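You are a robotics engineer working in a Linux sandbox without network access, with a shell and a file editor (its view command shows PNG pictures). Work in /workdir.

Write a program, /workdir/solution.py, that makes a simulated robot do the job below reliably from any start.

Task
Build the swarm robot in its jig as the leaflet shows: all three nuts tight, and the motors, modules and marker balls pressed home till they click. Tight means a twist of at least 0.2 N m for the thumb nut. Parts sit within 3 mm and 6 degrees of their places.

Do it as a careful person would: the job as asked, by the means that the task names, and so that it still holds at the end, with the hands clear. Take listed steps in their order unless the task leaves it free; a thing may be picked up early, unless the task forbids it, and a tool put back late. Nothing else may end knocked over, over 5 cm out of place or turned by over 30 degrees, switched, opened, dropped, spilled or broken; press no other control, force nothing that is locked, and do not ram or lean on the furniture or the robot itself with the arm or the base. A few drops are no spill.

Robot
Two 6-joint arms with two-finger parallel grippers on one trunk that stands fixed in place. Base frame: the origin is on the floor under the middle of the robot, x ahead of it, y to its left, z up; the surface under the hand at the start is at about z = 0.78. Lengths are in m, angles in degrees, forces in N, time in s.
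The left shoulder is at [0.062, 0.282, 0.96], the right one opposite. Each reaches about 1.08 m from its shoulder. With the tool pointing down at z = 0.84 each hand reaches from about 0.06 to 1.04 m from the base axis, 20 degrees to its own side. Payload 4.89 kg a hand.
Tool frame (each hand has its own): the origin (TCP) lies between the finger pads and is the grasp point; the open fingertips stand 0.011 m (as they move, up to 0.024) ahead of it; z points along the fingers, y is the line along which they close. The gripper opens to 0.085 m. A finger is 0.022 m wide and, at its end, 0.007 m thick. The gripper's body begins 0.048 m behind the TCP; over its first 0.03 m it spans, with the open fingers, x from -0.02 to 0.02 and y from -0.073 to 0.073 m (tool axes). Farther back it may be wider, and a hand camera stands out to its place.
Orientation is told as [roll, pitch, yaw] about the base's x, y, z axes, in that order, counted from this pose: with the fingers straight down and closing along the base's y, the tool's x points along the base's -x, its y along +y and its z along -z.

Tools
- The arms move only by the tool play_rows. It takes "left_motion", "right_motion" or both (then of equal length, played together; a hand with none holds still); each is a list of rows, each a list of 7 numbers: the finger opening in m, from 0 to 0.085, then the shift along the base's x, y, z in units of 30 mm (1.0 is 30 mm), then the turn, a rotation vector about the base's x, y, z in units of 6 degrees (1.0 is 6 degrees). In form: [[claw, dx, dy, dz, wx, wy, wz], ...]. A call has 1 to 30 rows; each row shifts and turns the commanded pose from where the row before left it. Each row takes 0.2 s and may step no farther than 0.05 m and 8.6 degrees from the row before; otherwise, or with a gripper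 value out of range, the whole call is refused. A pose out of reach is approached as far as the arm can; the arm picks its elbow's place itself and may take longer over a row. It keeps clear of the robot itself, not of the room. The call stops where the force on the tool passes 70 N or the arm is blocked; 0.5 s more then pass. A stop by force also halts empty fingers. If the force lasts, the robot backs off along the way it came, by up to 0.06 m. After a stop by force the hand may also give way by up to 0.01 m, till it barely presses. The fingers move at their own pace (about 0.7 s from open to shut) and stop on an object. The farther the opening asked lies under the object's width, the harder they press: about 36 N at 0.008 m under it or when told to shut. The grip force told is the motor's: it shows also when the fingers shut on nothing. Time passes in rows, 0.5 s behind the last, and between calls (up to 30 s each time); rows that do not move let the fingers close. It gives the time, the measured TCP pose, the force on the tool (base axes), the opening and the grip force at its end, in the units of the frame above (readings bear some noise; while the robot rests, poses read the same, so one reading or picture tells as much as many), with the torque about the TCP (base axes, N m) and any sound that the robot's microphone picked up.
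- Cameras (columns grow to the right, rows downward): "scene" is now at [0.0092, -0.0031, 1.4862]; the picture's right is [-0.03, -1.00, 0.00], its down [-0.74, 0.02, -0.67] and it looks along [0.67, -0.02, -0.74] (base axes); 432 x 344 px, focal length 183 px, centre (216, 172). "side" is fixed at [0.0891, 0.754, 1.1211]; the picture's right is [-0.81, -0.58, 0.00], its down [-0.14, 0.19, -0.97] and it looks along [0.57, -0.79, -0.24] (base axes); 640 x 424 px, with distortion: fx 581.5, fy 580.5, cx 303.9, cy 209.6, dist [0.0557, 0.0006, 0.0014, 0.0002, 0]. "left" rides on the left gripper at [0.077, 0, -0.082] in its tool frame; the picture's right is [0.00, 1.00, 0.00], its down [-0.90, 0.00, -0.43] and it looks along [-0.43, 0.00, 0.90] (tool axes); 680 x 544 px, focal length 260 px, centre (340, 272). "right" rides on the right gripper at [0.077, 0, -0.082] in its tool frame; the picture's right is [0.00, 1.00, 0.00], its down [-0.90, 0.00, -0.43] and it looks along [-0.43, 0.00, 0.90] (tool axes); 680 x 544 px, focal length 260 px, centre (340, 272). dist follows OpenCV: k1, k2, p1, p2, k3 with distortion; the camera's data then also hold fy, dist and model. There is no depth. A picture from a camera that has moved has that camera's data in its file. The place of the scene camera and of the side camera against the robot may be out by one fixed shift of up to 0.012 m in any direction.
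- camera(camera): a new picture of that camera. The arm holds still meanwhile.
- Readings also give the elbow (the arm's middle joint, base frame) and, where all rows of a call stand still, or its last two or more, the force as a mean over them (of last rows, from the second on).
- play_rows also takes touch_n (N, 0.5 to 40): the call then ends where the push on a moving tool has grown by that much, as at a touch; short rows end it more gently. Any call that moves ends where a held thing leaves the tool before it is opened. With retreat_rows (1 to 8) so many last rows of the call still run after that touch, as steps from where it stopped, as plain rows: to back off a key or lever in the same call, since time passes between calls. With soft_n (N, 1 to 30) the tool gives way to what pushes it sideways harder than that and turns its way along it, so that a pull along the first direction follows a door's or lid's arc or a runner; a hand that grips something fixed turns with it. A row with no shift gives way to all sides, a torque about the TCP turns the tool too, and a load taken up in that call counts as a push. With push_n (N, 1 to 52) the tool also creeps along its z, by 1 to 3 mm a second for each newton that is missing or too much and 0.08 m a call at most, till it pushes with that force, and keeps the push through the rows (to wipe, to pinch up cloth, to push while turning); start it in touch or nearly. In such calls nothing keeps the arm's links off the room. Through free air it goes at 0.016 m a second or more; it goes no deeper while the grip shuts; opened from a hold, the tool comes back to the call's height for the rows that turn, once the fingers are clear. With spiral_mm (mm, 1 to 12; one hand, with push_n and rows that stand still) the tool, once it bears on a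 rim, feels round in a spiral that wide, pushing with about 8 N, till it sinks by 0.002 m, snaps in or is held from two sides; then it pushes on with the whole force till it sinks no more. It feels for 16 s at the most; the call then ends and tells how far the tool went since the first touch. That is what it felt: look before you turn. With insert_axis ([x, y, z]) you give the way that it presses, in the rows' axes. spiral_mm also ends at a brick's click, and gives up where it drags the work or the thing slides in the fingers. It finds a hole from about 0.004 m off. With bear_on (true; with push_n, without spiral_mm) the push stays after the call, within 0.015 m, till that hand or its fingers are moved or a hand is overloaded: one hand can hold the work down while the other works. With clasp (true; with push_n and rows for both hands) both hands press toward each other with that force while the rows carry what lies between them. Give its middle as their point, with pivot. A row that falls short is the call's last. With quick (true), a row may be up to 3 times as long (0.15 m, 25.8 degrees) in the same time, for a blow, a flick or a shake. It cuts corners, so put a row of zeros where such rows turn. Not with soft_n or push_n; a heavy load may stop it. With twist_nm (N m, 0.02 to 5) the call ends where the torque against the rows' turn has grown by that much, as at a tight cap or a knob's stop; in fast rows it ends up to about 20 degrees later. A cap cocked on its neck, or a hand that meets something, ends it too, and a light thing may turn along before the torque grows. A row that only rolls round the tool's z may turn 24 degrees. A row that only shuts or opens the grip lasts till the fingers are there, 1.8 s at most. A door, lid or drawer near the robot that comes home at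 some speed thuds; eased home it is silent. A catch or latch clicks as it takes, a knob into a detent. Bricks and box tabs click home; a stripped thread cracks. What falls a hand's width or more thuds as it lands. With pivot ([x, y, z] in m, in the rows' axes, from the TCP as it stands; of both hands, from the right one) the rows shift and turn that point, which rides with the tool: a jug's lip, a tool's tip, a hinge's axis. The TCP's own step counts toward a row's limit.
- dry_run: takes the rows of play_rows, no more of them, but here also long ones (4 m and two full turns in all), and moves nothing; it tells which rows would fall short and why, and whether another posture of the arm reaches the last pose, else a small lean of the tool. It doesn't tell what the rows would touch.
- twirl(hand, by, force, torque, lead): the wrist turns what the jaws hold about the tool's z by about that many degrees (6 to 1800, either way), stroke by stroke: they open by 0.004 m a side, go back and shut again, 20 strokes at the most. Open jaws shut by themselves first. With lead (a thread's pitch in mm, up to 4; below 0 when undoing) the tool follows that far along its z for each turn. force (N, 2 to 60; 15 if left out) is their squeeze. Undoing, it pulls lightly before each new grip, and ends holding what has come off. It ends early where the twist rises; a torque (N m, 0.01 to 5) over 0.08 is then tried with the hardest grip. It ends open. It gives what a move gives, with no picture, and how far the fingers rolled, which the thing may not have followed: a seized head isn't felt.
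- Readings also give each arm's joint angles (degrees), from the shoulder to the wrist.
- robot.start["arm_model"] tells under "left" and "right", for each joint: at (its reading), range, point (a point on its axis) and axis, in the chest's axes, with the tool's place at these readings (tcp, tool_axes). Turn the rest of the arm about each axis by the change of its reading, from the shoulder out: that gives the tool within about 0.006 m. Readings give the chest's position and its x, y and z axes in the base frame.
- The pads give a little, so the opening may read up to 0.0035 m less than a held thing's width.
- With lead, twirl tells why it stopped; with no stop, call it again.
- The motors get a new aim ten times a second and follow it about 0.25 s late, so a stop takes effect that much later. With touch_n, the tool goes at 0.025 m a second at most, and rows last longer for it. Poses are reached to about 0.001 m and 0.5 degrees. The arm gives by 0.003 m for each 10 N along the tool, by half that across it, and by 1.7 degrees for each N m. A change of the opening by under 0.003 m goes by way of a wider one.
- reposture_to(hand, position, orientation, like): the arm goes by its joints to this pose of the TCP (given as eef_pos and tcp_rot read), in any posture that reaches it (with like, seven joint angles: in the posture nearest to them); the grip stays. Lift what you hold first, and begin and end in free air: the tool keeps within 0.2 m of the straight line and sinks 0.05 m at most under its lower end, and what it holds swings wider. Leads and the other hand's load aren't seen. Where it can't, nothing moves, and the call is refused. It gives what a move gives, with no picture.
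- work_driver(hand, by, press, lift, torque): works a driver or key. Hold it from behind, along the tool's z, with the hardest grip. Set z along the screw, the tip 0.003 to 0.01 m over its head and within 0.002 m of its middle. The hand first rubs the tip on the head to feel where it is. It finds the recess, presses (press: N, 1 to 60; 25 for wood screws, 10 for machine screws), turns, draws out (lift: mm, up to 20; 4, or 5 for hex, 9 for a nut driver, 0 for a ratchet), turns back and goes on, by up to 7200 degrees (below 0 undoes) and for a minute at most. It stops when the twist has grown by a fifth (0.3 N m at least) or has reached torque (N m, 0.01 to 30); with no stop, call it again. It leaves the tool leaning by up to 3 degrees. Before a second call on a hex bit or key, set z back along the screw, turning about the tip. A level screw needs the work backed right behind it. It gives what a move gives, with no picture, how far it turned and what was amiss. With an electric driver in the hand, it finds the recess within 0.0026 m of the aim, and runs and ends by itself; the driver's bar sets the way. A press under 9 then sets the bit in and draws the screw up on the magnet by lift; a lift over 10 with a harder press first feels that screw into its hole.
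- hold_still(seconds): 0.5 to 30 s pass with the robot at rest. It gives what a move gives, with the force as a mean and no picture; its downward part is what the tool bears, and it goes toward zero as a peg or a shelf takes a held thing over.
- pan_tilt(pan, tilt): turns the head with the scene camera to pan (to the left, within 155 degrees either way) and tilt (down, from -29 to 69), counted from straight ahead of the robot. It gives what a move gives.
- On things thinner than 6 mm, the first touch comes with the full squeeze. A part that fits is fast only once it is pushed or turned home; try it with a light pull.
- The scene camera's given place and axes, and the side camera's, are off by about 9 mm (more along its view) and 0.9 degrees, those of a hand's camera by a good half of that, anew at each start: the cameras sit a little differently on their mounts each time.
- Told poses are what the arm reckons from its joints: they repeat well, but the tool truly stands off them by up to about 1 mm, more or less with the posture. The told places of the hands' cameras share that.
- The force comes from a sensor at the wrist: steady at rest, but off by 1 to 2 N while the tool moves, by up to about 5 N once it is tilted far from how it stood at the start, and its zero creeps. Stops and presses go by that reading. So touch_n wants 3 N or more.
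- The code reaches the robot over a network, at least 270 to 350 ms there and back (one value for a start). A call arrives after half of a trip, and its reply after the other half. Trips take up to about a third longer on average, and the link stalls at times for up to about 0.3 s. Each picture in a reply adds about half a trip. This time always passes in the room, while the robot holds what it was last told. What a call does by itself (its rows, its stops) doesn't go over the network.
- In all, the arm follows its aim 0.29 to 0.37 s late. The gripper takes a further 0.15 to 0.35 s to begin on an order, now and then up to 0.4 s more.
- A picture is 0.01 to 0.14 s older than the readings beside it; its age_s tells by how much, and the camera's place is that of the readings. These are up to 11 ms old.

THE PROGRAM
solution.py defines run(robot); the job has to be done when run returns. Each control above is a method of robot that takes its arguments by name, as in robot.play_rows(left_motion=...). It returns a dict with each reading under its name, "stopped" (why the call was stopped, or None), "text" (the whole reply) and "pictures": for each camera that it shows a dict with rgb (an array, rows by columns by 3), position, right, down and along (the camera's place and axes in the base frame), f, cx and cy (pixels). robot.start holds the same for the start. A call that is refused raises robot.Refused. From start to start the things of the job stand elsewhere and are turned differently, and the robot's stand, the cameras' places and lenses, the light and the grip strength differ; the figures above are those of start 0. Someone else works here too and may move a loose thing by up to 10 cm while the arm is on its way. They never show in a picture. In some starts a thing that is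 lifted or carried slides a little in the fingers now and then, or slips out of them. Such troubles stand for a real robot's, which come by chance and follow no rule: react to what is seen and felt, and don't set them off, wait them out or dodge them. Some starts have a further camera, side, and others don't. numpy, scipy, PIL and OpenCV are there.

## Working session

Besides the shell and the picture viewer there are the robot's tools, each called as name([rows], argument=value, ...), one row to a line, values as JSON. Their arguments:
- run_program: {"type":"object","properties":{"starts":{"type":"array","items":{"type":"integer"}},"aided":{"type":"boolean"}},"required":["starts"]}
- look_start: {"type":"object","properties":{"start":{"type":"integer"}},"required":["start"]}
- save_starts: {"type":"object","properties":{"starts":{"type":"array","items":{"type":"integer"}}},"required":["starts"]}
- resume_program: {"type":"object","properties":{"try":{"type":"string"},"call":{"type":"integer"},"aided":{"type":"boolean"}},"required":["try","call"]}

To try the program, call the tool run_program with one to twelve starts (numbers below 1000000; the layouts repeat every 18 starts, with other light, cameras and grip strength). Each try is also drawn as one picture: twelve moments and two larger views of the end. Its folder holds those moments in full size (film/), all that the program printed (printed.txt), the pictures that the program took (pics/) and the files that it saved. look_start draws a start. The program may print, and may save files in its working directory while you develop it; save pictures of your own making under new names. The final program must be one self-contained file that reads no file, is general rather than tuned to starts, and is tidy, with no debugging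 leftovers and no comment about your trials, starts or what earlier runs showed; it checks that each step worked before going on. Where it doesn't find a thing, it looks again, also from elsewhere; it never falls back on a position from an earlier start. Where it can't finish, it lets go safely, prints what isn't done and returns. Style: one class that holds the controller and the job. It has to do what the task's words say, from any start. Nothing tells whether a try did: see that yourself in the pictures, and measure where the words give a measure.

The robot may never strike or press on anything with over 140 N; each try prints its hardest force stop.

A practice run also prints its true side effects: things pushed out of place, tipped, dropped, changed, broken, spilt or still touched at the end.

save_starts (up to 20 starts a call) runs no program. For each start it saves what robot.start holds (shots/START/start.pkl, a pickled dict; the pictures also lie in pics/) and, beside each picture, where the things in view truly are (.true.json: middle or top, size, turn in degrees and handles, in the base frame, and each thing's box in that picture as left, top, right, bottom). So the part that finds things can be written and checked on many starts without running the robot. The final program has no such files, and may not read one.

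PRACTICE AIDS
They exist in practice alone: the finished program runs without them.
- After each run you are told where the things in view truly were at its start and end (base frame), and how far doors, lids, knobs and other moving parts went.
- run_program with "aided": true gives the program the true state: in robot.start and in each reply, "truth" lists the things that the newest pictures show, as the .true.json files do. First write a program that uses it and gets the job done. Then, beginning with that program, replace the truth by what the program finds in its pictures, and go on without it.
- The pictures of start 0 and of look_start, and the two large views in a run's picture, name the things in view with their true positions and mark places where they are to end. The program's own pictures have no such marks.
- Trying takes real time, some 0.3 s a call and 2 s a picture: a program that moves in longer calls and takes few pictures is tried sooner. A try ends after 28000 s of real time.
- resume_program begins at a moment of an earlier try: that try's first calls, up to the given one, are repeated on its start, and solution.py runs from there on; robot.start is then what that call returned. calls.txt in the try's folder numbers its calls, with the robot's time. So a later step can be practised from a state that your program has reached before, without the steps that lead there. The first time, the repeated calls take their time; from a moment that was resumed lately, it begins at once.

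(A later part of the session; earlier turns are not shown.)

```bash
cd /workdir && cat dev/src/00_head.py dev/src/10_geometry.py dev/src/20_kit.py dev/src/30_arm.py
```

```text
"""Builds the swarm robot in its jig, step by step as the leaflet shows.

Lengths are in mm and angles in degrees, and poses are 4 x 4 matrices; metres
appear only where the robot is spoken to. Everything is found with the hand
cameras, by fitting solid models of the kit's parts to their pictures.
"""
import contextlib
import functools
import itertools
import operator
from types import SimpleNamespace as Record

import cv2
import numpy as np
from numpy.linalg import inv, norm
from scipy.optimize import least_squares
from scipy.spatial import ConvexHull
from scipy.spatial.distance import cdist
from scipy.spatial.transform import Rotation

cv2.setNumThreads(1)


# ---------------------------------------------------------------- geometry

UP = np.array([0.0, 0.0, 1.0])
FINGERS_DOWN = np.diag([-1.0, 1.0, -1.0, 1.0])


def shift(x=0.0, y=0.0, z=0.0):
    pose = np.eye(4)
    pose[:3, 3] = x, y, z
    return pose


def turn(x=0.0, y=0.0, z=0.0):
    """The pose that turns by this rotation vector."""
    pose = np.eye(4)
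    pose[:3, :3] = cv2.Rodrigues(np.radians([x, y, z]))[0]
    return pose


def place(pose, points):
    return np.asarray(points, float) @ pose[:3, :3].T + pose[:3, 3]


def moved_to(pose, position):
    pose = pose.copy()
    pose[:3, 3] = position
    return pose


def unit(vectors):
    return vectors / np.maximum(norm(vectors, axis=-1, keepdims=True), 1e-12)


def angle(a, b):
    return np.degrees(np.arccos(np.clip(unit(a) @ unit(b), -1, 1)))


def swing(a, b):
    """The shortest rotation vector that takes direction a to direction b."""
    return unit(np.cross(a, b)) * angle(a, b)


def tilt(pose):
    return angle(pose[:3, 2], UP)


def heading(vector):
    return np.degrees(np.arctan2(vector[1], vector[0]))


def wrapped(degrees):
    return (degrees + 180) % 360 - 180


def step_between(a, b):
    """The shift and the rotation vector, in base axes, from pose a to pose b."""
    return b[:3, 3] - a[:3, 3], Rotation.from_matrix(b[:3, :3] @ a[:3, :3].T).as_rotvec(degrees=True)


def distance(a, b):
    return norm(a[:3, 3] - b[:3, 3])


def directions(count):
    """Unit vectors spread evenly over the sphere."""
    z = (np.arange(count) + 0.5) / count * 2 - 1
    around = np.arange(count) * np.pi * (3 - np.sqrt(5))
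    return np.c_[np.sqrt(1 - z * z) * np.cos(around), np.sqrt(1 - z * z) * np.sin(around), z]


def solid(colour, *point_sets):
    """The convex solid that spans these points."""
    points = np.concatenate(point_sets)
    return Record(colour=colour, points=points, planes=np.unique(ConvexHull(points).equations.round(5), axis=0))


def box(centre, size, rounding=0.0):
    corners = np.array(list(itertools.product((-1, 1), repeat=3)))
    bulge = unit(np.array(list(itertools.product((0.0, 1.0), repeat=3))[1:])) if rounding else np.zeros((1, 3))
    return (centre + corners[:, None] * (np.array(size) / 2 + rounding * (bulge - 1))).reshape(-1, 3)


def cylinder(diameter, low, high, at=(0, 0), sides=24):
    around = np.arange(sides) * 2 * np.pi / sides
    ring = np.array(at) + diameter / 2 * np.c_[np.cos(around), np.sin(around)]
    return np.concatenate([np.c_[ring, np.full(sides, z)] for z in (low, high)])


def wheel(diameter, low, high):
    """A cylinder along x."""
    return cylinder(diameter, low, high, sides=32)[:, [2, 0, 1]]


def box_surface(low, high, spacing):
    """Points that cover the faces of a box."""
    axes = [np.linspace(a, b, int(np.ceil(abs(b - a) / spacing)) + 1) for a, b in zip(low, high)]
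    points = np.stack(np.meshgrid(*axes), -1).reshape(-1, 3)
    return points[(np.isclose(points, low) | np.isclose(points, high)).any(1)]



def surface(block, spacing):
    """Points that cover the faces of a solid."""
    low, high = block.points.min(0), block.points.max(0)
    middle = (low + high) / 2
    spokes = box_surface(low, high, spacing) - middle
    overshoot = spokes @ block.planes[:, :3].T / -(block.planes @ (*middle, 1))
    return middle + spokes / overshoot.max(1, keepdims=True)


# ---------------------------------------------------------------- the kit
# The frames of the jig and of the chassis lie on the table, under the middle of the
# chassis; the board's lies in the middle of its upper face. A loose part's z points
# up once it is fitted, and its first solid is the one that it is recognised by.

STUDS = np.array([(62.0, 50.0), (62.0, -50.0), (-62.0, 0.0)])
POSTS = ((68, 0, 26), (-62, 52, 20), (-62, -52, 32))
CORNERS = tuple(itertools.product((-1, 1), repeat=2))
MAT_TOP, PLATE_TOP, STUD_TOP = 9.0, 25.0, 73.0
BOARD_AT_REST = shift(0, -185, 21.3)
BOARD_FITTED = 63.4
THREAD_LENGTH, THREAD_PITCH = 6.0, 1.0

MAT = [solid("mat", box((0, 0, MAT_TOP / 2), (260, 800, MAT_TOP)))]
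FIXTURES = [
    *(solid("black", box((x * 75.5, y * 59, 17.7), (24.5, 25, 17.4))) for x, y in CORNERS),
    *(solid("black", box((75, y, 15), (18, 40, 12))) for y in (215, -345)),
    *(solid("black", box((x, y, 13), (17, 31.5, 8))) for x, y in ((-60, 345), (-75, -360))),
    *(solid("black", box((x, -185, 14), (8, 104, 10))) for x in (-35, 35)),
    *(solid("steel", cylinder(4.5, MAT_TOP, 19.5, (0, y), 8)) for y in (150, 210, 270)),
    *(solid("steel", cylinder(3, MAT_TOP, 13.5, at, 8)) for at in ((0, -300), (0, -360), (-75, -300))),
]
CHASSIS = [
    solid("orange", *(cylinder(15.8, 21.5, PLATE_TOP, (x * 72, y * 56), 16) for x, y in CORNERS)),
    solid("red", box((-22, 36.7, 28.6), (26.6, 51, 7.2))),
    solid("blue", box((-22, -36.7, 28.6), (26.6, 51, 7.2))),
    solid("orange", box((33, 0, 27.8), (40.4, 79.6, 5.6))),
    *(solid("steel", cylinder(5.8, PLATE_TOP, STUD_TOP - 2, at, 12), cylinder(3.5, PLATE_TOP, STUD_TOP - 0.4, at, 12))
      for at in STUDS),
]
BOARD = [
    solid("board", box((0, 0, -0.15), (155.8, 123.6, 0.3))),
    solid("steel", box((8, 0, 10), (25.9, 25.9, 20))),
    solid("purple", box((0, 42, 4), (12.8, 25.7, 8))),
    solid("yellow", box((0, -42, 4), (12.8, 25.7, 8))),
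    *(solid("black", cylinder(7.9, 0, top, (x, y), 12)) for x, y, top in POSTS),
    *(solid("steel", cylinder(4, top, top + 5.8, (x, y), 8)) for x, y, top in POSTS),
    *(solid("yellow", cylinder(15, 0, 0.1, at)) for at in STUDS),
]
BATTERY = [solid("lime", box((0, -11.3, 10), (71.6, 11.2, 2.4), 1)), solid("black", box((0, 0, 0), (71.8, 33.8, 22), 3))]
SPACER = [solid("steel", cylinder(14, -17.3, 17.3), cylinder(12.6, -18, 18)),
          solid("black", cylinder(7.1, 18, 18.1, sides=16)), solid("black", cylinder(7.1, -18.1, -18, sides=16))]
NUT = [solid("brass", cylinder(25.4, -4.5, 4.5, sides=32)), solid("brass", cylinder(13, -8.7, -4.5)),
       solid("black", cylinder(7.2, 4.5, 4.6, sides=16)), solid("black", cylinder(6.8, -8.8, -8.7, sides=16))]
BALL = [solid("grey", 9.5 * directions(150)), solid("black", cylinder(13, -16.5, -6))]
LEAFLET_LEAN, LEAFLET_WIDTH = turn(y=29.7), 420
LEAFLET = [solid("paper", box((x / 2 + 97, 0, x * 0.88 + 9), (200 - x, LEAFLET_WIDTH + 10, x * 1.76 + 18)))
           for x in range(0, 145, 5)]


def motor(colour):
    return [solid(colour, box((0, 0, 0), (23.8, 19.8, 19.8), 1)), solid("steel", box((-20.5, 0, 0), (17, 19, 19), 3)),
            solid("black", box((-30.6, 0, 0), (2.4, 19.5, 19.5))),
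            solid("black", wheel(44, 24.5, 31.5), wheel(41, 23, 33)),
            solid(colour, wheel(32, 22.7, 23)), solid(colour, wheel(32, 33, 33.3))]


def module(colour):
    return [solid(colour, box((0, 0, 0), (23.8, 12.8, 21.9), 1)), solid("brass", box((0, 0, -14), (17.5, 5, 6)))]


def spun(attitude, step, through=360):
    """The attitude, turned about the vertical in steps."""
    return [turn(z=yaw) @ attitude for yaw in range(0, through, step)]


def kind_of(name, solids, rests, hold, widths, entry, spins=(0,), flips=(0,), fastening=None):
    """A kind of part.

    rests: the attitudes in which it may be found lying; it is put down in the first.
    hold, widths: the point that the pads must cover, and its width for each yaw of the grip.
    entry: how far it goes down from where it meets its seat.
    spins, flips: the turns about its z and its x that make no difference to it.
    """
    cover = np.concatenate([surface(block, 2.5) for block in solids])
    return Record(name=name, solids=solids, rests=rests, hold=hold, widths=widths, entry=entry, spins=spins,
                  flips=flips, fastening=fastening, cover=cover, radius=norm(cover, axis=1).max())


UPRIGHT = np.eye(4)
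ALL_ROUND = range(0, 360, 15)
MOTOR_RESTS = spun(turn(y=-12), 15) + spun(turn(y=90), 30, 90)
BATTERY_RESTS = spun(UPRIGHT, 10) + spun(turn(x=90), 15) + spun(turn(x=-90), 15)
MODULE_RESTS = spun(UPRIGHT, 20, 180) + spun(turn(y=90), 20) + spun(turn(x=90), 20) + spun(turn(x=180), 20, 180)
NUT_RESTS = [UPRIGHT, turn(x=180)] + spun(turn(y=20), 45) + spun(turn(y=42), 45) + spun(turn(y=90), 30)
KINDS = {kind.name: kind for kind in (
    kind_of("circuit board", BOARD, spun(UPRIGHT, 5), (8, 0, 11), {0: 26, 180: 26}, 12),
    *(kind_of(f"{colour} motor", motor(colour), MOTOR_RESTS, (-2, 0, 5), {0: 20, 180: 20}, 6,
              flips=(0, 90, 180, 270), fastening="click") for colour in ("red", "blue")),
    kind_of("battery", BATTERY, BATTERY_RESTS, (0, 0, 4), {0: 34, 180: 34}, 5),
    *(kind_of(name, module(colour), MODULE_RESTS, (0, 0, 1), {0: 13, 90: 24, 180: 13, 270: 24}, 6, (0, 180),
              fastening="click") for name, colour in (("radio module", "purple"), ("sensor module", "yellow"))),
    kind_of("thumb nut", NUT, NUT_RESTS, (0, 0, 1.5), dict.fromkeys(ALL_ROUND, 25), 10, ALL_ROUND,
            fastening="thread"),
    kind_of("marker ball", BALL, [UPRIGHT] + spun(turn(y=80), 30), (0, 0, -1), dict.fromkeys(ALL_ROUND, 19), 6,
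            ALL_ROUND, fastening="click"),
    kind_of("spacer", SPACER, [UPRIGHT] + spun(turn(y=90), 15, 180), (0, 0, 8), dict.fromkeys(ALL_ROUND, 14), 48,
            ALL_ROUND, flips=(0, 180)),
)}

# The leaflet's steps: which part goes on what, and where.
STEPS = [Record(kind=KINDS[name], base=base, pose=pose) for name, base, pose in (
    ("red motor", "chassis", shift(-22, 46.6, 36) @ turn(z=90)),
    ("blue motor", "chassis", shift(-22, -46.6, 36) @ turn(z=-90)),
    ("battery", "chassis", shift(33, 0, 36.5) @ turn(z=-90)),
    *(("spacer", "chassis", shift(x, y, 43)) for x, y in STUDS),
    ("circuit board", "chassis", shift(z=BOARD_FITTED)),
    *(("thumb nut", "chassis", shift(x, y, BOARD_FITTED + 8.6)) for x, y in STUDS),
    ("radio module", "board", shift(0, 42, 18.8) @ turn(z=90)),
    ("sensor module", "board", shift(0, -42, 18.8) @ turn(z=90)),
    *(("marker ball", "board", shift(x, y, top + 16.8)) for x, y, top in POSTS),
)]

# ---------------------------------------------------------------- arm and gripper

HANDS = ("left", "right")
WIDE_OPEN = 85.0
LENS = np.array([76.9, 0.0, -81.45])
ROW_TURN = 8.0


def other(hand):
    return HANDS[1 - HANDS.index(hand)]


def fingertip(opening):
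    """How far the fingertips stand ahead of the TCP at this opening."""
    return np.interp(opening, (20, 35, 50, 65, 75, 85), (24.2, 23.1, 21.1, 18.0, 15.0, 11.2))


def gripper_boxes(opening):
    """Boxes (low corner, high corner) in the tool frame round the fingers, and round the rest of the gripper."""
    half, tip = opening / 2, fingertip(opening)
    fingers, body = [], [((-42, -55, -150), (42, 55, -78)), ((40, -26, -125), (108, 26, -68)),
                         ((-20, -66, -80), (20, 66, tip - 60))]
    for side in (-1, 1):
        fingers += [((-11, side * half, tip - 18), (11, side * (half + 7.5), tip)),
                    ((-11, side * half, tip - 38), (11, side * (half + 14), tip - 18))]
        body.append(((-19, side * half, tip - 62), (19, side * (half + 32), tip - 38)))
    return fingers, body


@functools.lru_cache(maxsize=32)
def gripper_points(opening):
    """Points that cover the fingers closely, and the rest of the gripper coarsely."""
    return [np.concatenate([box_surface(low, high, spacing) for low, high in boxes])
            for boxes, spacing in zip(gripper_boxes(opening), (3, 10))]


def arm_from(model, chest):
    """The main measures of an arm, from the joints that the robot tells."""
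    joint = (np.array(model["point"]) + chest) * 1000
    across, forward = np.array(model["axis"][1]), unit(np.array(model["axis"][5]))
    upper, fore = (norm(np.cross(joint[b] - joint[a], across)) for a, b in ((1, 3), (3, 4)))
    tcp = (np.array(model["tcp"]) + chest) * 1000
    return Record(base=joint[0], side=(joint[5] - joint[0]) @ across, span=upper + fore,
                  link=abs((joint[6] - joint[5]) @ forward), hand=norm(np.cross(tcp - joint[5], forward)))


def posture(arm, pose):
    """How the arm stands with its tool at this pose."""
    x, y, z, position = pose[:3].T
    wrist = position - arm.hand * z
    bearing = heading(wrist - arm.base) - np.degrees(np.arcsin(arm.side / max(norm((wrist - arm.base)[:2]), 200)))
    across = turn(z=bearing)[:3, 1]
    forward = unit(np.cross(z, across))
    knee = wrist - arm.link * forward
    forearm_end = knee - arm.side * across
    return Record(bearing=bearing, roll=heading([-x @ forward, -y @ forward]), bend=angle(z, across),
                  slack=arm.span - norm(forearm_end - arm.base),
                  joints=np.array([wrist + 70 * z, wrist, wrist - 40 * z, knee, forearm_end]))


def in_reach(arm, stance, slack):
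    """Whether the arm can stand so with some slack to spare, and without going far over to the other arm's side."""
    crossing = -np.sign(arm.base[1]) * stance.joints[:, 1]
    return (slack < stance.slack < arm.span - 190 and abs(stance.roll) < 165 and 25 < stance.bend < 155
            and crossing.max() < 240)


def path_between(arm, start, goal, step, step_turn):
    """Poses from start to goal; the wrist rolls the way that keeps it off its end stop."""
    ends = []
    for pose in (start, goal):
        lean = swing(-UP, pose[:3, 2])
        stance = posture(arm, pose)
        about = stance.bearing + stance.roll
        yaw = about + wrapped(heading((turn(*-lean) @ pose @ FINGERS_DOWN)[:3, 0]) - about)
        ends.append(np.r_[pose[:3, 3], lean, yaw])
    change = ends[1] - ends[0]
    count = int(np.ceil(max(norm(change[:3]) / step, norm(change[3:]) / step_turn, 1)))
    return [shift(*at[:3]) @ turn(*at[3:6]) @ turn(z=at[6]) @ FINGERS_DOWN for at in np.linspace(*ends, count + 1)]
```

```bash
cd /workdir && cat dev/src/40_pictures.py dev/src/50_fitting.py dev/src/60_motion.py
```

```text
# ---------------------------------------------------------------- pictures


def view_from(picture):
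    """A picture with the pose and the lens of its camera, and a mask of what the gripper leaves clear."""
    pose = shift(*np.asarray(picture["position"]) * 1000)
    pose[:3, :3] = Rotation.from_matrix(np.c_[picture["right"], picture["down"], picture["along"]]).as_matrix()
    rgb = np.ascontiguousarray(picture["rgb"], np.uint8)
    return Record(rgb=rgb, pose=pose, f=picture["f"], centre=np.array([picture["cx"], picture["cy"]]) - 0.5,
                  clear=np.ones(rgb.shape[:2], np.uint8), gain=np.ones(3, np.float32))


def changed(record, **fields):
    return Record(**{**vars(record), **fields})


def project(view, points):
    local = (np.asarray(points, float) - view.pose[:3, 3]) @ view.pose[:3, :3]
    return view.centre + view.f * local[..., :2] / np.maximum(local[..., 2:], 1.0)


def sample(image, pixels, how=cv2.INTER_LINEAR):
    """The image at a row or a grid of pixels; zero outside it."""
    grid = np.clip(pixels, -9, 9999).astype(np.float32)
    return cv2.remap(image, grid, None, how) if grid.ndim == 3 else cv2.remap(image, grid[None], None, how)[0]


def plane_grid(frame, half_x, half_y, step):
    """A grid of points in the xy plane of a frame."""
    x, y = np.meshgrid(np.arange(-half_x, half_x + step / 2, step), np.arange(-half_y, half_y + step / 2, step),
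                       indexing="ij")
    return place(frame, np.stack([x, y, np.zeros_like(x)], -1))


def paint(image, pixels, value):
    outline = cv2.convexHull(np.clip(pixels * 8, -1e5, 1e5).round().astype(np.int32))
    cv2.fillConvexPoly(image, outline, value, shift=3)


def ring_likeness(view, centre, reach, step):
    """How much each point of a level grid round the centre looks like one of the board's gold rings."""
    radius = norm(plane_grid(np.eye(4), 10, 10, step), axis=-1)
    ring = cv2.GaussianBlur(np.select([radius < 4, radius < 7.5], [-0.4, 1.0]).astype(np.float32), (0, 0), 0.6 / step)
    red = sample(view.rgb, project(view, plane_grid(shift(*centre), reach + 10, reach + 10, step)), cv2.INTER_CUBIC)
    match = cv2.matchTemplate(red[..., 0].astype(np.float32), ring, cv2.TM_CCOEFF_NORMED)
    points = plane_grid(shift(*centre), reach, reach, step)
    clear = cv2.erode(view.clear, np.ones((25, 25), np.uint8), borderValue=0)
    return points, np.clip(match, 0, 1) * sample(clear, project(view, points))


def find_rings(view, board, reach, yaws):
    """The board's pose as one picture shows it, and the pixel of each ring that is seen well."""
    points, match = ring_likeness(view, board[:3, 3], reach + 85, 1.0)
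    match = cv2.blur(cv2.dilate(match ** 2, np.ones((7, 7), np.uint8)), (5, 5))
    best = 0.0
    for turned in [turn(z=heading(board[:3, 0]) + yaw) for yaw in yaws]:
        corners = (STUDS @ turned[:2, :2].T).round().astype(int) + 85
        total = sum(match[i:i + 2 * reach + 1, j:j + 2 * reach + 1] for i, j in corners)
        i, j = np.unravel_index(total.argmax(), total.shape)
        if total[i, j] > best:
            best, board = total[i, j], moved_to(turned, points[i + 85, j + 85])
    rings = {}
    for number, at in enumerate(STUDS):
        points, match = ring_likeness(view, place(board, (*at, 0)), 7, 0.25)
        if match.max() > 0.72:
            weight = np.clip(match - match.max() + 0.03, 0, None)
            rings[number] = project(view, np.tensordot(weight, points, 2) / weight.sum(dtype=float))
    return board, rings


def solve_mount(sightings, board):
    """How a hand camera really sits, and where the board is, from its rings as seen from several sides."""
    def poses(x):
        return shift(*x[:3]) @ turn(*x[3:6]), board @ shift(*x[6:9]) @ turn(*x[9:])

    def misfit(x):
        mount, pose = poses(x)
        errors = [project(changed(view, pose=view.pose @ mount), place(pose, (*STUDS[number], 0))) - pixel
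                  for view, rings in sightings for number, pixel in rings.items()]
        return np.concatenate(errors + [x[:3] * 0.01, x[3:6] * 0.2, x[9:11]])

    result = least_squares(misfit, np.zeros(12), loss="soft_l1", f_scale=0.3)
    return *poses(result.x), np.median(np.abs(result.fun))



def mask_gripper(view, tool, opening):
    fingers, body = gripper_boxes(opening)
    for low, high in fingers + body[2:]:
        points = place(tool, box_surface(low, high, 20))
        paint(view.clear, project(view, points[place(inv(view.pose), points)[:, 2] > 15]), 0)
    view.clear = cv2.erode(view.clear, np.ones((7, 7), np.uint8), borderValue=0)


def white_balance(rgb):
    """Gains that take the colour cast out of a picture whose surroundings are mostly grey."""
    pixels = rgb[(rgb.min(2) > 30) & (rgb.max(2) < 245)].astype(np.float32)
    return np.median(pixels[:, 1:2] / pixels, axis=0)


def burnt_share(rgb):
    return (np.asarray(rgb).min(2) > 250).mean()

# ---------------------------------------------------------------- fitting models to pictures

# Hue, leeway of the hue, and least saturation of the colours that tell parts apart.
HUES = {"red": (357, 12, 0.3), "orange": (20, 12, 0.3), "brass": (46, 14, 0.3), "yellow": (49, 14, 0.3),
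        "lime": (130, 25, 0.3), "board": (138, 25, 0.3), "blue": (214, 20, 0.55), "purple": (266, 22, 0.25)}
SURE, LIKELY, DOUBTFUL = 0.48, 0.37, 0.3
FIXED = 0.001
FIRST = operator.itemgetter(0)


def share_of(colour, rgb):
    """How far each pixel has this colour, from 0 to 1."""
    hue, saturation, value = np.moveaxis(cv2.cvtColor(rgb.astype(np.float32), cv2.COLOR_RGB2HSV), -1, 0)
    middle, leeway, least = HUES[colour]
    return (np.clip(2 - np.abs(wrapped(hue - middle)) / leeway * 1.5, 0, 1)
            * np.clip((saturation * value / (value + 10) - least) / 0.16 + 0.5, 0, 1))


def hidden_by(block, points, eye):
    """Which points a solid hides from the eye."""
    start = points @ block.planes[:, :3].T + block.planes[:, 3] + 0.02
    rate = (eye - points) @ block.planes[:, :3].T + 1e-9
    crossing = -start / rate
    return np.where(rate < 0, crossing, 0).max(1).clip(0) < np.where(rate > 0, crossing, 1).min(1)


def outline(solids, pose, view, spacing):
    """Points along the outlines that a view shows of the solids, with their outward normals.

    Solids without a colour, at the end of the list, only hide the others.
    """
    eye = place(inv(pose), view.pose[:3, 3])
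    points, normals, owners = [], [], []
    for number, block in enumerate(solids):
        if block.colour is None:
            break
        hull = cv2.convexHull(project(view, place(pose, block.points)).astype(np.float32), returnPoints=False)[:, 0]
        corners = block.points[hull]
        sides = np.roll(corners, -1, 0) - corners
        across = np.cross(sides, unit(corners - eye))
        lengths = norm(across, axis=1) + 1e-9
        along = np.arange(min(spacing, lengths.sum()) / 2, lengths.sum(), spacing)
        side = np.searchsorted(lengths.cumsum(), along)
        points.append(corners[side] + sides[side] * (1 + (along - lengths.cumsum()[side]) / lengths[side])[:, None])
        normals.append(unit(across)[side])
        owners.append(np.full(len(side), number))
    points, normals, owners = map(np.concatenate, (points, normals, owners))
    hidden = np.any([hidden_by(block, points, eye) & (owners != n) for n, block in enumerate(solids)], axis=0)
    points = place(pose, points)
    seen = ~hidden & (sample(view.clear, project(view, points), cv2.INTER_NEAREST) > 0)
    return Record(points=points[seen], normals=normals[seen] @ pose[:3, :3].T, owners=owners[seen])


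def outlines(solids, pose, views, spacing):
    """Each view that shows anything of the solids, with their outline in it."""
    pairs = [(view, outline(solids, pose, view, spacing)) for view in views]
    return [(view, line) for view, line in pairs if len(line.points) > 2]


def edges_near(view, line, leeway):
    """How far outside each point of an outline the nearest edge that runs along with it lies, and how distinct it is."""
    pixel = np.median(norm(line.points - view.pose[:3, 3], axis=1)) / view.f
    steps = np.arange(-round(7.5 * leeway / pixel) - 4, round(7.5 * leeway / pixel) + 5) * pixel / 3
    pixels = project(view, line.points[:, None] + steps[:, None] * line.normals[:, None])
    profile = sample(view.rgb, pixels, cv2.INTER_CUBIC).astype(np.float32)
    slope = profile[:, 4:] - profile[:, :-4] + profile[:, 3:-1] - profile[:, 1:-3]
    traits = np.c_[line.points / 3.5, line.normals * 1.3, line.owners * 9]
    neighbours = np.exp(-0.5 * cdist(traits, traits, "sqeuclidean").clip(0, 40), dtype=np.float32)
    neighbours /= neighbours.sum(1, keepdims=True)
    shared, whole = (np.tensordot(neighbours, slope, 1) ** 2).sum(2), neighbours @ (slope ** 2).sum(2)
    peak = (shared >= np.roll(shared, 1, 1)) & (shared >= np.roll(shared, -1, 1))
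    faint = (7 + 0.07 * profile[:, 2:-2].mean(2)) ** 2 + 0.05 * whole.max(1, keepdims=True)
    distinct = peak * shared / (whole + faint)
    best = (distinct * shared ** 0.125 * np.exp(-0.5 * (steps[2:-2] / leeway) ** 2)).argmax(1)
    return steps[2:-2][best], distinct[np.arange(len(best)), best]


def fitted(solids, pose, views, leeways=(3, 2.2, 1.6, 1.2, 0.8, 0.6), freedom=(8, 8, 8, 25, 25, 25), spacing=2.0):
    """The pose, moved until the solids' outlines lie on the pictures' edges.

    `freedom` tells how far off the given pose may be, along and about the base's axes.
    """
    first = pose
    for leeway in leeways:
        stiffness = np.diag(1 / np.square(freedom))
        pull = -stiffness @ np.r_[step_between(first, pose)]
        for view, line in outlines(solids, pose, views, spacing):
            offset, distinct = edges_near(view, line, leeway)
            effect = np.c_[line.normals, np.radians(np.cross(line.points - pose[:3, 3], line.normals))]
            weight = distinct / (1 + (offset / leeway * 2) ** 2) / (2 * leeway) ** 2
            stiffness += effect.T @ (effect * weight[:, None])
            pull += effect.T @ (offset * weight)
        step = np.linalg.solve(stiffness, pull)
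        pose = moved_to(turn(*step[3:]) @ pose, pose[:3, 3] + step[:3])
    return pose


def likeness(solids, pose, views, spacing=1.5):
    """How well the pictures bear out that the solids stand at this pose, from 0 to 1.

    Their outlines must lie on edges, and the first solid must show its hue or, if it has none, a plain surface.
    """
    edges, faces, main = [np.zeros(10)], [np.zeros(1)], solids[0].colour
    for view, line in outlines(solids, pose, views, spacing):
        leeway = 0.3 + distance(pose, view.pose) / view.f * 0.5
        offset, distinct = edges_near(view, line, 2 * leeway)
        edges.append(distinct ** 1.5 * np.exp(-0.5 * (offset / leeway) ** 2))
        depths = np.array([2.0] if main in HUES else [3.0, 5.5])[:, None, None]
        inside = sample(view.rgb, project(view, line.points - depths * line.normals)) * view.gain
        if main in HUES:
            share = share_of(main, inside)[0]
        else:
            shade = np.log(inside.mean(2) + 25)
            share = np.exp(-np.abs(shade - np.roll(shade, 1, 1)).max(0) / 0.06)
        faces.append(share[line.owners == 0])
    return np.concatenate(edges).mean() * min(1.0, 0.2 + 2 * np.concatenate(faces).mean())


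def edge_field(rgb):
    """For each pixel how distinct an edge it is, and the same times the cosine and sine of twice its direction."""
    dx, dy = (cv2.Sobel(rgb, cv2.CV_32F, *order, scale=1 / 8) for order in ((1, 0), (0, 1)))
    xx, yy, xy = (dx * dx).sum(2), (dy * dy).sum(2), (dx * dy).sum(2)
    return np.dstack([xx + yy, xx - yy, 2 * xy]) / (xx + yy + (5 + 0.06 * rgb.mean(2, np.float32)) ** 2)[..., None]


def promise(colour, views, grid):
    """How much the views suggest a thing of this colour at each point; grey things show by their curved edges."""
    total, seen = np.zeros(grid.shape[:2]), 0.5
    for view in views:
        if colour in HUES:
            sign = share_of(colour, view.rgb * view.gain)
        else:
            edges = cv2.GaussianBlur(edge_field(cv2.GaussianBlur(view.rgb, (0, 0), 0.8)), (0, 0), 5)
            sign = edges[..., 0] - norm(edges[..., 1:], axis=2)
        pixels = project(view, grid)
        weight = sample(view.clear, pixels, cv2.INTER_NEAREST) * (250 / norm(grid - view.pose[:3, 3], axis=2)) ** 2
        total, seen = total + sample(sign, pixels) * weight, seen + weight
    return total / seen


def views_of(views, point, count=4):
    """The nearest views that have a point and what is round it in clear sight."""
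    around = point + 8 * np.r_[np.eye(3), -np.eye(3)]
    clear = [view for view in views if sample(view.clear, project(view, around), cv2.INTER_NEAREST).all()]
    return sorted(clear, key=lambda view: norm(view.pose[:3, 3] - point))[:count]


def close_up(view, point, radius):
    """The view from the same place, straight at a point, with one pixel for each millimetre there."""
    sight = place(inv(view.pose), point)
    pose = view.pose @ turn(*swing(UP, sight))
    pixels = project(view, plane_grid(pose @ shift(z=norm(sight)), radius, radius, 1).swapaxes(0, 1))
    return changed(view, pose=pose, f=norm(sight), centre=np.full(2, radius), rgb=sample(view.rgb, pixels),
                   clear=sample(view.clear, pixels, cv2.INTER_NEAREST))


def rough_poses(kind, views, spot, floors, count=4):
    """The resting poses near a spot, on floors of these heights, whose outlines best meet edges and colour."""
    main, views = kind.solids[0], [close_up(view, spot, round(kind.radius) + 30) for view in views]
    for view in views:
        share = share_of(main.colour, view.rgb * view.gain) if main.colour in HUES else view.clear * np.float32(0)
        field = np.dstack([edge_field(view.rgb)[..., 1:], *np.gradient(share)[::-1]]) * view.clear[..., None]
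        view.field = cv2.GaussianBlur(field, (0, 0), 1.0)
    offsets = np.concatenate([plane_grid(shift(z=floor), 14, 14, 2).reshape(-1, 3) for floor in floors])
    ranked = []
    for rest in kind.rests:
        low = shift(*(spot - place(rest, main.points.mean(0)))[:2], -place(rest, kind.cover)[:, 2].min()) @ rest
        total, points = np.zeros(len(offsets)), 1
        for view, line in outlines(kind.solids, shift(*offsets.mean(0)) @ low, views, 3.0):
            x, y = (line.normals @ view.pose[:3, :2]).T
            tinted = -3.0 * (line.owners == 0)
            pixels = project(view, line.points) + ((offsets - offsets.mean(0)) @ view.pose[:3, :2])[:, None]
            expected = np.c_[x * x - y * y, 2 * x * y, x * tinted, y * tinted].astype(np.float32)
            total, points = total + np.tensordot(sample(view.field, pixels), expected, 2), points + len(x)
        ranked.append((total.max() / points ** 0.7, shift(*offsets[total.argmax()]) @ low))
    return [pose for _, pose in sorted(ranked, key=FIRST, reverse=True)[:count]]


def leaflet_pose(views, jig):
    """Where the leaflet's foot is, from how its white border stands out against the table."""
    border = np.array([(0, y, 0, 0, 0, 7) for y in range(-180, 181, 45)]
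                      + [(0, side * LEAFLET_WIDTH / 2, z, 0, -side * 7, 0) for side in (-1, 1) for z in (25, 50, 75, 100)])
    pairs = place(LEAFLET_LEAN, [border[:, :3] + border[:, 3:], border[:, :3] - border[:, 3:]])
    feet = plane_grid(jig @ shift(210), 72, 160, 4).reshape(-1, 3)
    shades = [np.log(cv2.blur(view.rgb, (3, 3)).mean(2, np.float32) + 10) for view in views]
    ranked = []
    for attitude in [moved_to(jig, 0) @ turn(z=yaw) for yaw in range(-24, 25, 3)]:
        total = 0.0
        for view, shade in zip(views, shades):
            inner, outer = project(view, feet[:, None] + place(attitude, pairs)[:, None])
            contrast = np.clip(sample(shade, inner) - sample(shade, outer), -0.3, 0.3)
            total = total + (contrast * sample(view.clear, inner) * sample(view.clear, outer)).sum(1)
        ranked.append((total.max(), moved_to(attitude, feet[total.argmax()])))
    sheet = solid("paper", place(LEAFLET_LEAN, box((0.5, 0, 150), (1, LEAFLET_WIDTH, 300))))
    return fitted([sheet], max(ranked, key=FIRST)[1], views, (5, 3, 2), (8, 8, FIXED, FIXED, FIXED, 5), 6.0)


# ---------------------------------------------------------------- controller and job

BRISK, CARRYING, GENTLE = 40.0, 22.0, 8.0
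MAP_CORNER, MAP_SIZE = np.array([150, -850]), (1100, 1700)
NUT_TORQUE = 0.3
ATTEMPTS = 12


class SwarmRobotBuilder:
    """Finds the kit, and puts its parts together in the leaflet's order.

    A setback raises RuntimeError; the part is then looked for again and its step begun anew.
    """

    def __init__(self, robot):
        self.robot = robot
        chest = np.array(robot.start["chest position"])
        self.arm = {hand: arm_from(robot.start["arm_model"][hand], chest) for hand in HANDS}
        self.tool, self.width, self.heard = {}, {}, ""
        self.take_in(robot.start)
        self.aim = dict(self.tool)
        self.opening = dict.fromkeys(HANDS, WIDE_OPEN)
        self.load = dict.fromkeys(HANDS)
        self.camera = {}
        for hand in HANDS:
            view = view_from(robot.start["pictures"][hand])
            self.camera[hand] = Record(lens=moved_to(inv(self.tool[hand]) @ view.pose, LENS), mount=np.eye(4),
                                       gain=white_balance(view.rgb), burnt=burnt_share(view.rgb), offsets=[])
        self.eyes = [hand for hand in HANDS if self.camera[hand].burnt < self.camera[other(hand)].burnt + 0.15]
        self.table = 780.0
        self.jig = self.leaflet = self.chassis = self.board = None
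        self.parts, self.terrain, self.clutter = [], {}, 0.0
        self.map_terrain()

    def note(self, *words, **things):  #DEV
        pass  #DEV
  #DEV
    # ------------------------------------------------------------ talking to the robot

    def take_in(self, reply):
        """Notes the readings of a reply, and tells why its call ended early ("" if it didn't)."""
        for hand in HANDS:
            pose = shift(*np.array(reply[f"{hand}_eef_pos"]) * 1000)
            pose[:3, :3] = Rotation.from_euler("xyz", reply[f"{hand}_tcp_rot"], degrees=True).as_matrix()
            self.tool[hand] = pose @ FINGERS_DOWN
            self.width[hand] = reply[f"{hand}_grip_width"] * 1000
        self.heard += str(reply.get("heard") or "")
        return reply["stopped"] or ("out of reach" if "out of reach" in reply["text"] else "")

    def follow(self, hand, poses, step=BRISK, opening=None, **options):
        """Moves the tool through the poses, by at most `step` a row. Tells why it stopped early, if it did."""
        if opening is not None:
            self.opening[hand] = float(np.clip(opening, 0, WIDE_OPEN))
        rows = []
        for pose in poses:
            move, spin = step_between(self.aim[hand], pose)
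            count = int(np.ceil(max(norm(move) / step, norm(spin) / (ROW_TURN + 0.5), 1) - 1e-6))
            rows += [[self.opening[hand] / 1000, *map(float, move / count / 30), *map(float, spin / count / 6)]] * count
            self.aim[hand] = pose
        for first in range(0, len(rows), 30):
            stopped = self.take_in(self.robot.play_rows(**{f"{hand}_motion": rows[first:first + 30]}, **options))
            if stopped or "push_n" in options:
                self.aim[hand] = self.tool[hand]
            load = self.load[hand]
            if load:
                load.part.pose = self.tool[hand] @ load.in_hand
                if "left the tool" in stopped or self.width[hand] < self.opening[hand] + 2:
                    self.load[hand] = None
                    raise RuntimeError("it slipped out of the fingers")
            if stopped:
                return stopped
        return ""

    def move(self, hand, poses, step=BRISK, opening=None):
        """Follows poses through what should be free air."""
        stopped = self.follow(hand, poses, step, opening)
        if stopped:
            raise RuntimeError(f"the {hand} arm was stopped ({stopped})")

    def stay(self, hand, rows, **options):
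        return self.follow(hand, [self.aim[hand]] * rows, **options)

    def nudge(self, hand, goal):
        """Makes up the small difference between where the tool is and the goal."""
        self.move(hand, [self.aim[hand] @ inv(self.tool[hand]) @ goal] * 2, GENTLE)

    def lower(self, hand, depth, step):
        """Lowers the tool until it touches, by `depth` at most."""
        return self.follow(hand, [shift(z=-depth) @ self.aim[hand]], step, touch_n=4)

    def look(self, hand):
        """A view from a hand's camera, in the frame of the tool's readings and with the gripper masked out."""
        camera, view = self.camera[hand], view_from(self.robot.camera(camera=hand)["pictures"][hand])
        camera.offsets.append(place(self.tool[hand], LENS) - view.pose[:3, 3])
        told = shift(*np.median(camera.offsets, axis=0)) @ view.pose
        self.tool[hand] = told @ inv(camera.lens)
        view.pose, view.gain = told @ camera.mount, camera.gain
        mask_gripper(view, self.tool[hand], self.width[hand])
        self.note("picture", view=view, hand=hand)  #DEV
        return view

    # ------------------------------------------------------------ keeping clear

    def loose_parts(self):
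        return [part for part in self.parts if not part.home]

    def map_terrain(self, without=None):
        """Maps the height of all known things but one, and notes how high a loose part may stand anywhere."""
        things = [(MAT + FIXTURES, self.jig), (LEAFLET, self.leaflet)]
        things += [(part.kind.solids, part.pose) for part in self.parts if part is not without]
        blocks = [place(pose, block.points) for solids, pose in things if pose is not None for block in solids]
        heights = np.zeros(MAP_SIZE, np.int16)
        for points in sorted(blocks, key=lambda points: points[:, 2].max()):
            paint(heights, (points[:, :2] - MAP_CORNER)[:, ::-1], round(10 * (points[:, 2].max() - self.table)))
        self.terrain = {0: heights}
        self.clutter = MAT_TOP + max((np.ptp(part.kind.cover[:, 2]) for part in self.loose_parts()), default=45)

    def ground(self, points, margin=0):
        """The height of the highest thing within the margin of each point sideways; below 0, of the lowest."""
        if margin not in self.terrain:
            shape = cv2.MORPH_ELLIPSE if abs(margin) < 10 else cv2.MORPH_RECT
            brush = cv2.getStructuringElement(shape, (2 * abs(margin) + 1,) * 2)
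            self.terrain[margin] = (cv2.dilate if margin > 0 else cv2.erode)(self.terrain[0], brush)
        cells = np.clip((points[..., :2] - MAP_CORNER).round().astype(int), 0, np.array(MAP_SIZE) - 1)
        return self.table + self.terrain[margin][cells[..., 0], cells[..., 1]] / 10

    def headroom(self, points, margin):
        """By how much the points clear everything that is within the margin of them sideways."""
        return (points[:, 2] - self.ground(points, margin)).min()

    def reaches(self, hand, pose, slack=12.0):
        stance = posture(self.arm[hand], pose)
        return in_reach(self.arm[hand], stance, slack) and self.headroom(stance.joints, 50) > 60

    def raised_clear(self, hand, pose, openings):
        """The pose, raised as far as the hand and its load need to pass over things."""
        points = [cover[::thinning] for opening in openings
                  for cover, thinning in zip(gripper_points(round(opening)), (5, 1))]
        if self.load[hand]:
            points.append(place(self.load[hand].in_hand, self.load[hand].part.kind.cover))
        points = place(pose, np.concatenate(points))
        return shift(z=max(0, 12 - self.headroom(points, 14), self.table + self.clutter + 4 - points[:, 2].min())) @ pose

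    def travel(self, hand, goal, opening=None):
        """Takes the tool to the goal over whatever stands between, and no higher than that needs."""
        step = CARRYING if self.load[hand] else BRISK
        openings = {self.width[hand], self.width[hand] if opening is None else opening}
        path = [self.raised_clear(hand, pose, openings)
                for pose in path_between(self.arm[hand], self.aim[hand], goal, step / 4.6, ROW_TURN / 4)]
        heights = np.array([pose[2, 3] for pose in path])
        heights = np.minimum(np.maximum.accumulate(heights), np.maximum.accumulate(heights[::-1])[::-1])
        level = np.linspace(self.aim[hand][2, 3], goal[2, 3], len(path))
        needed = np.where(heights > level + 0.01, heights, 0.0)
        route = [moved_to(path[i], (*path[i][:2, 3], max(heights[i], needed[max(i - 4, 0):i + 5].max())))
                 for i in (*range(0, len(path) - 1, 4), len(path) - 1)]
        if distance(route[0], self.aim[hand]) > 1:
            self.move(hand, route[:1], CARRYING)
        landing = [route[-1], route[-1], goal] if distance(route[-1], goal) > 0.01 else []
        self.move(hand, route[1:] + landing + [goal], step, opening)

    def park(self, hand):
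        """Draws a hand back to its own side, out of the other one's way."""
        goal = shift(400, self.arm[hand].base[1] * 1.25, self.table + 270) @ FINGERS_DOWN
        if distance(self.tool[hand], goal) > 20:
            self.travel(hand, goal, WIDE_OPEN)

    def look_at(self, hand, target, height, slope, lean=10.0, roll=0.0):
        """A view from so high over the target, which lies at this slope (right, down) from the camera's axis.

        The hand leans away from its shoulder, and more so where it wouldn't reach otherwise.
        """
        self.park(other(hand))
        arm = self.arm[hand]
        bearing = posture(arm, moved_to(FINGERS_DOWN, target)).bearing
        inward = unit((arm.base - target) * (1, 1, 0))
        for strain in range(60):
            attitude = turn(z=bearing) @ turn(y=-min(lean + 4 * strain, 45)) @ turn(z=roll) @ FINGERS_DOWN
            camera = attitude @ self.camera[hand].lens
            ray = camera[:3, :3] @ (*slope, 1)
            position = target - ray * height / max(-ray[2], 0.5) - camera[:3, 3] + 10 * max(strain - 8, 0) * inward
            pose = self.raised_clear(hand, moved_to(attitude, position), [WIDE_OPEN])
            if self.reaches(hand, pose, 20):
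                self.travel(hand, pose, WIDE_OPEN)
                return self.look(hand)
        raise RuntimeError("no viewpoint is within reach")
```

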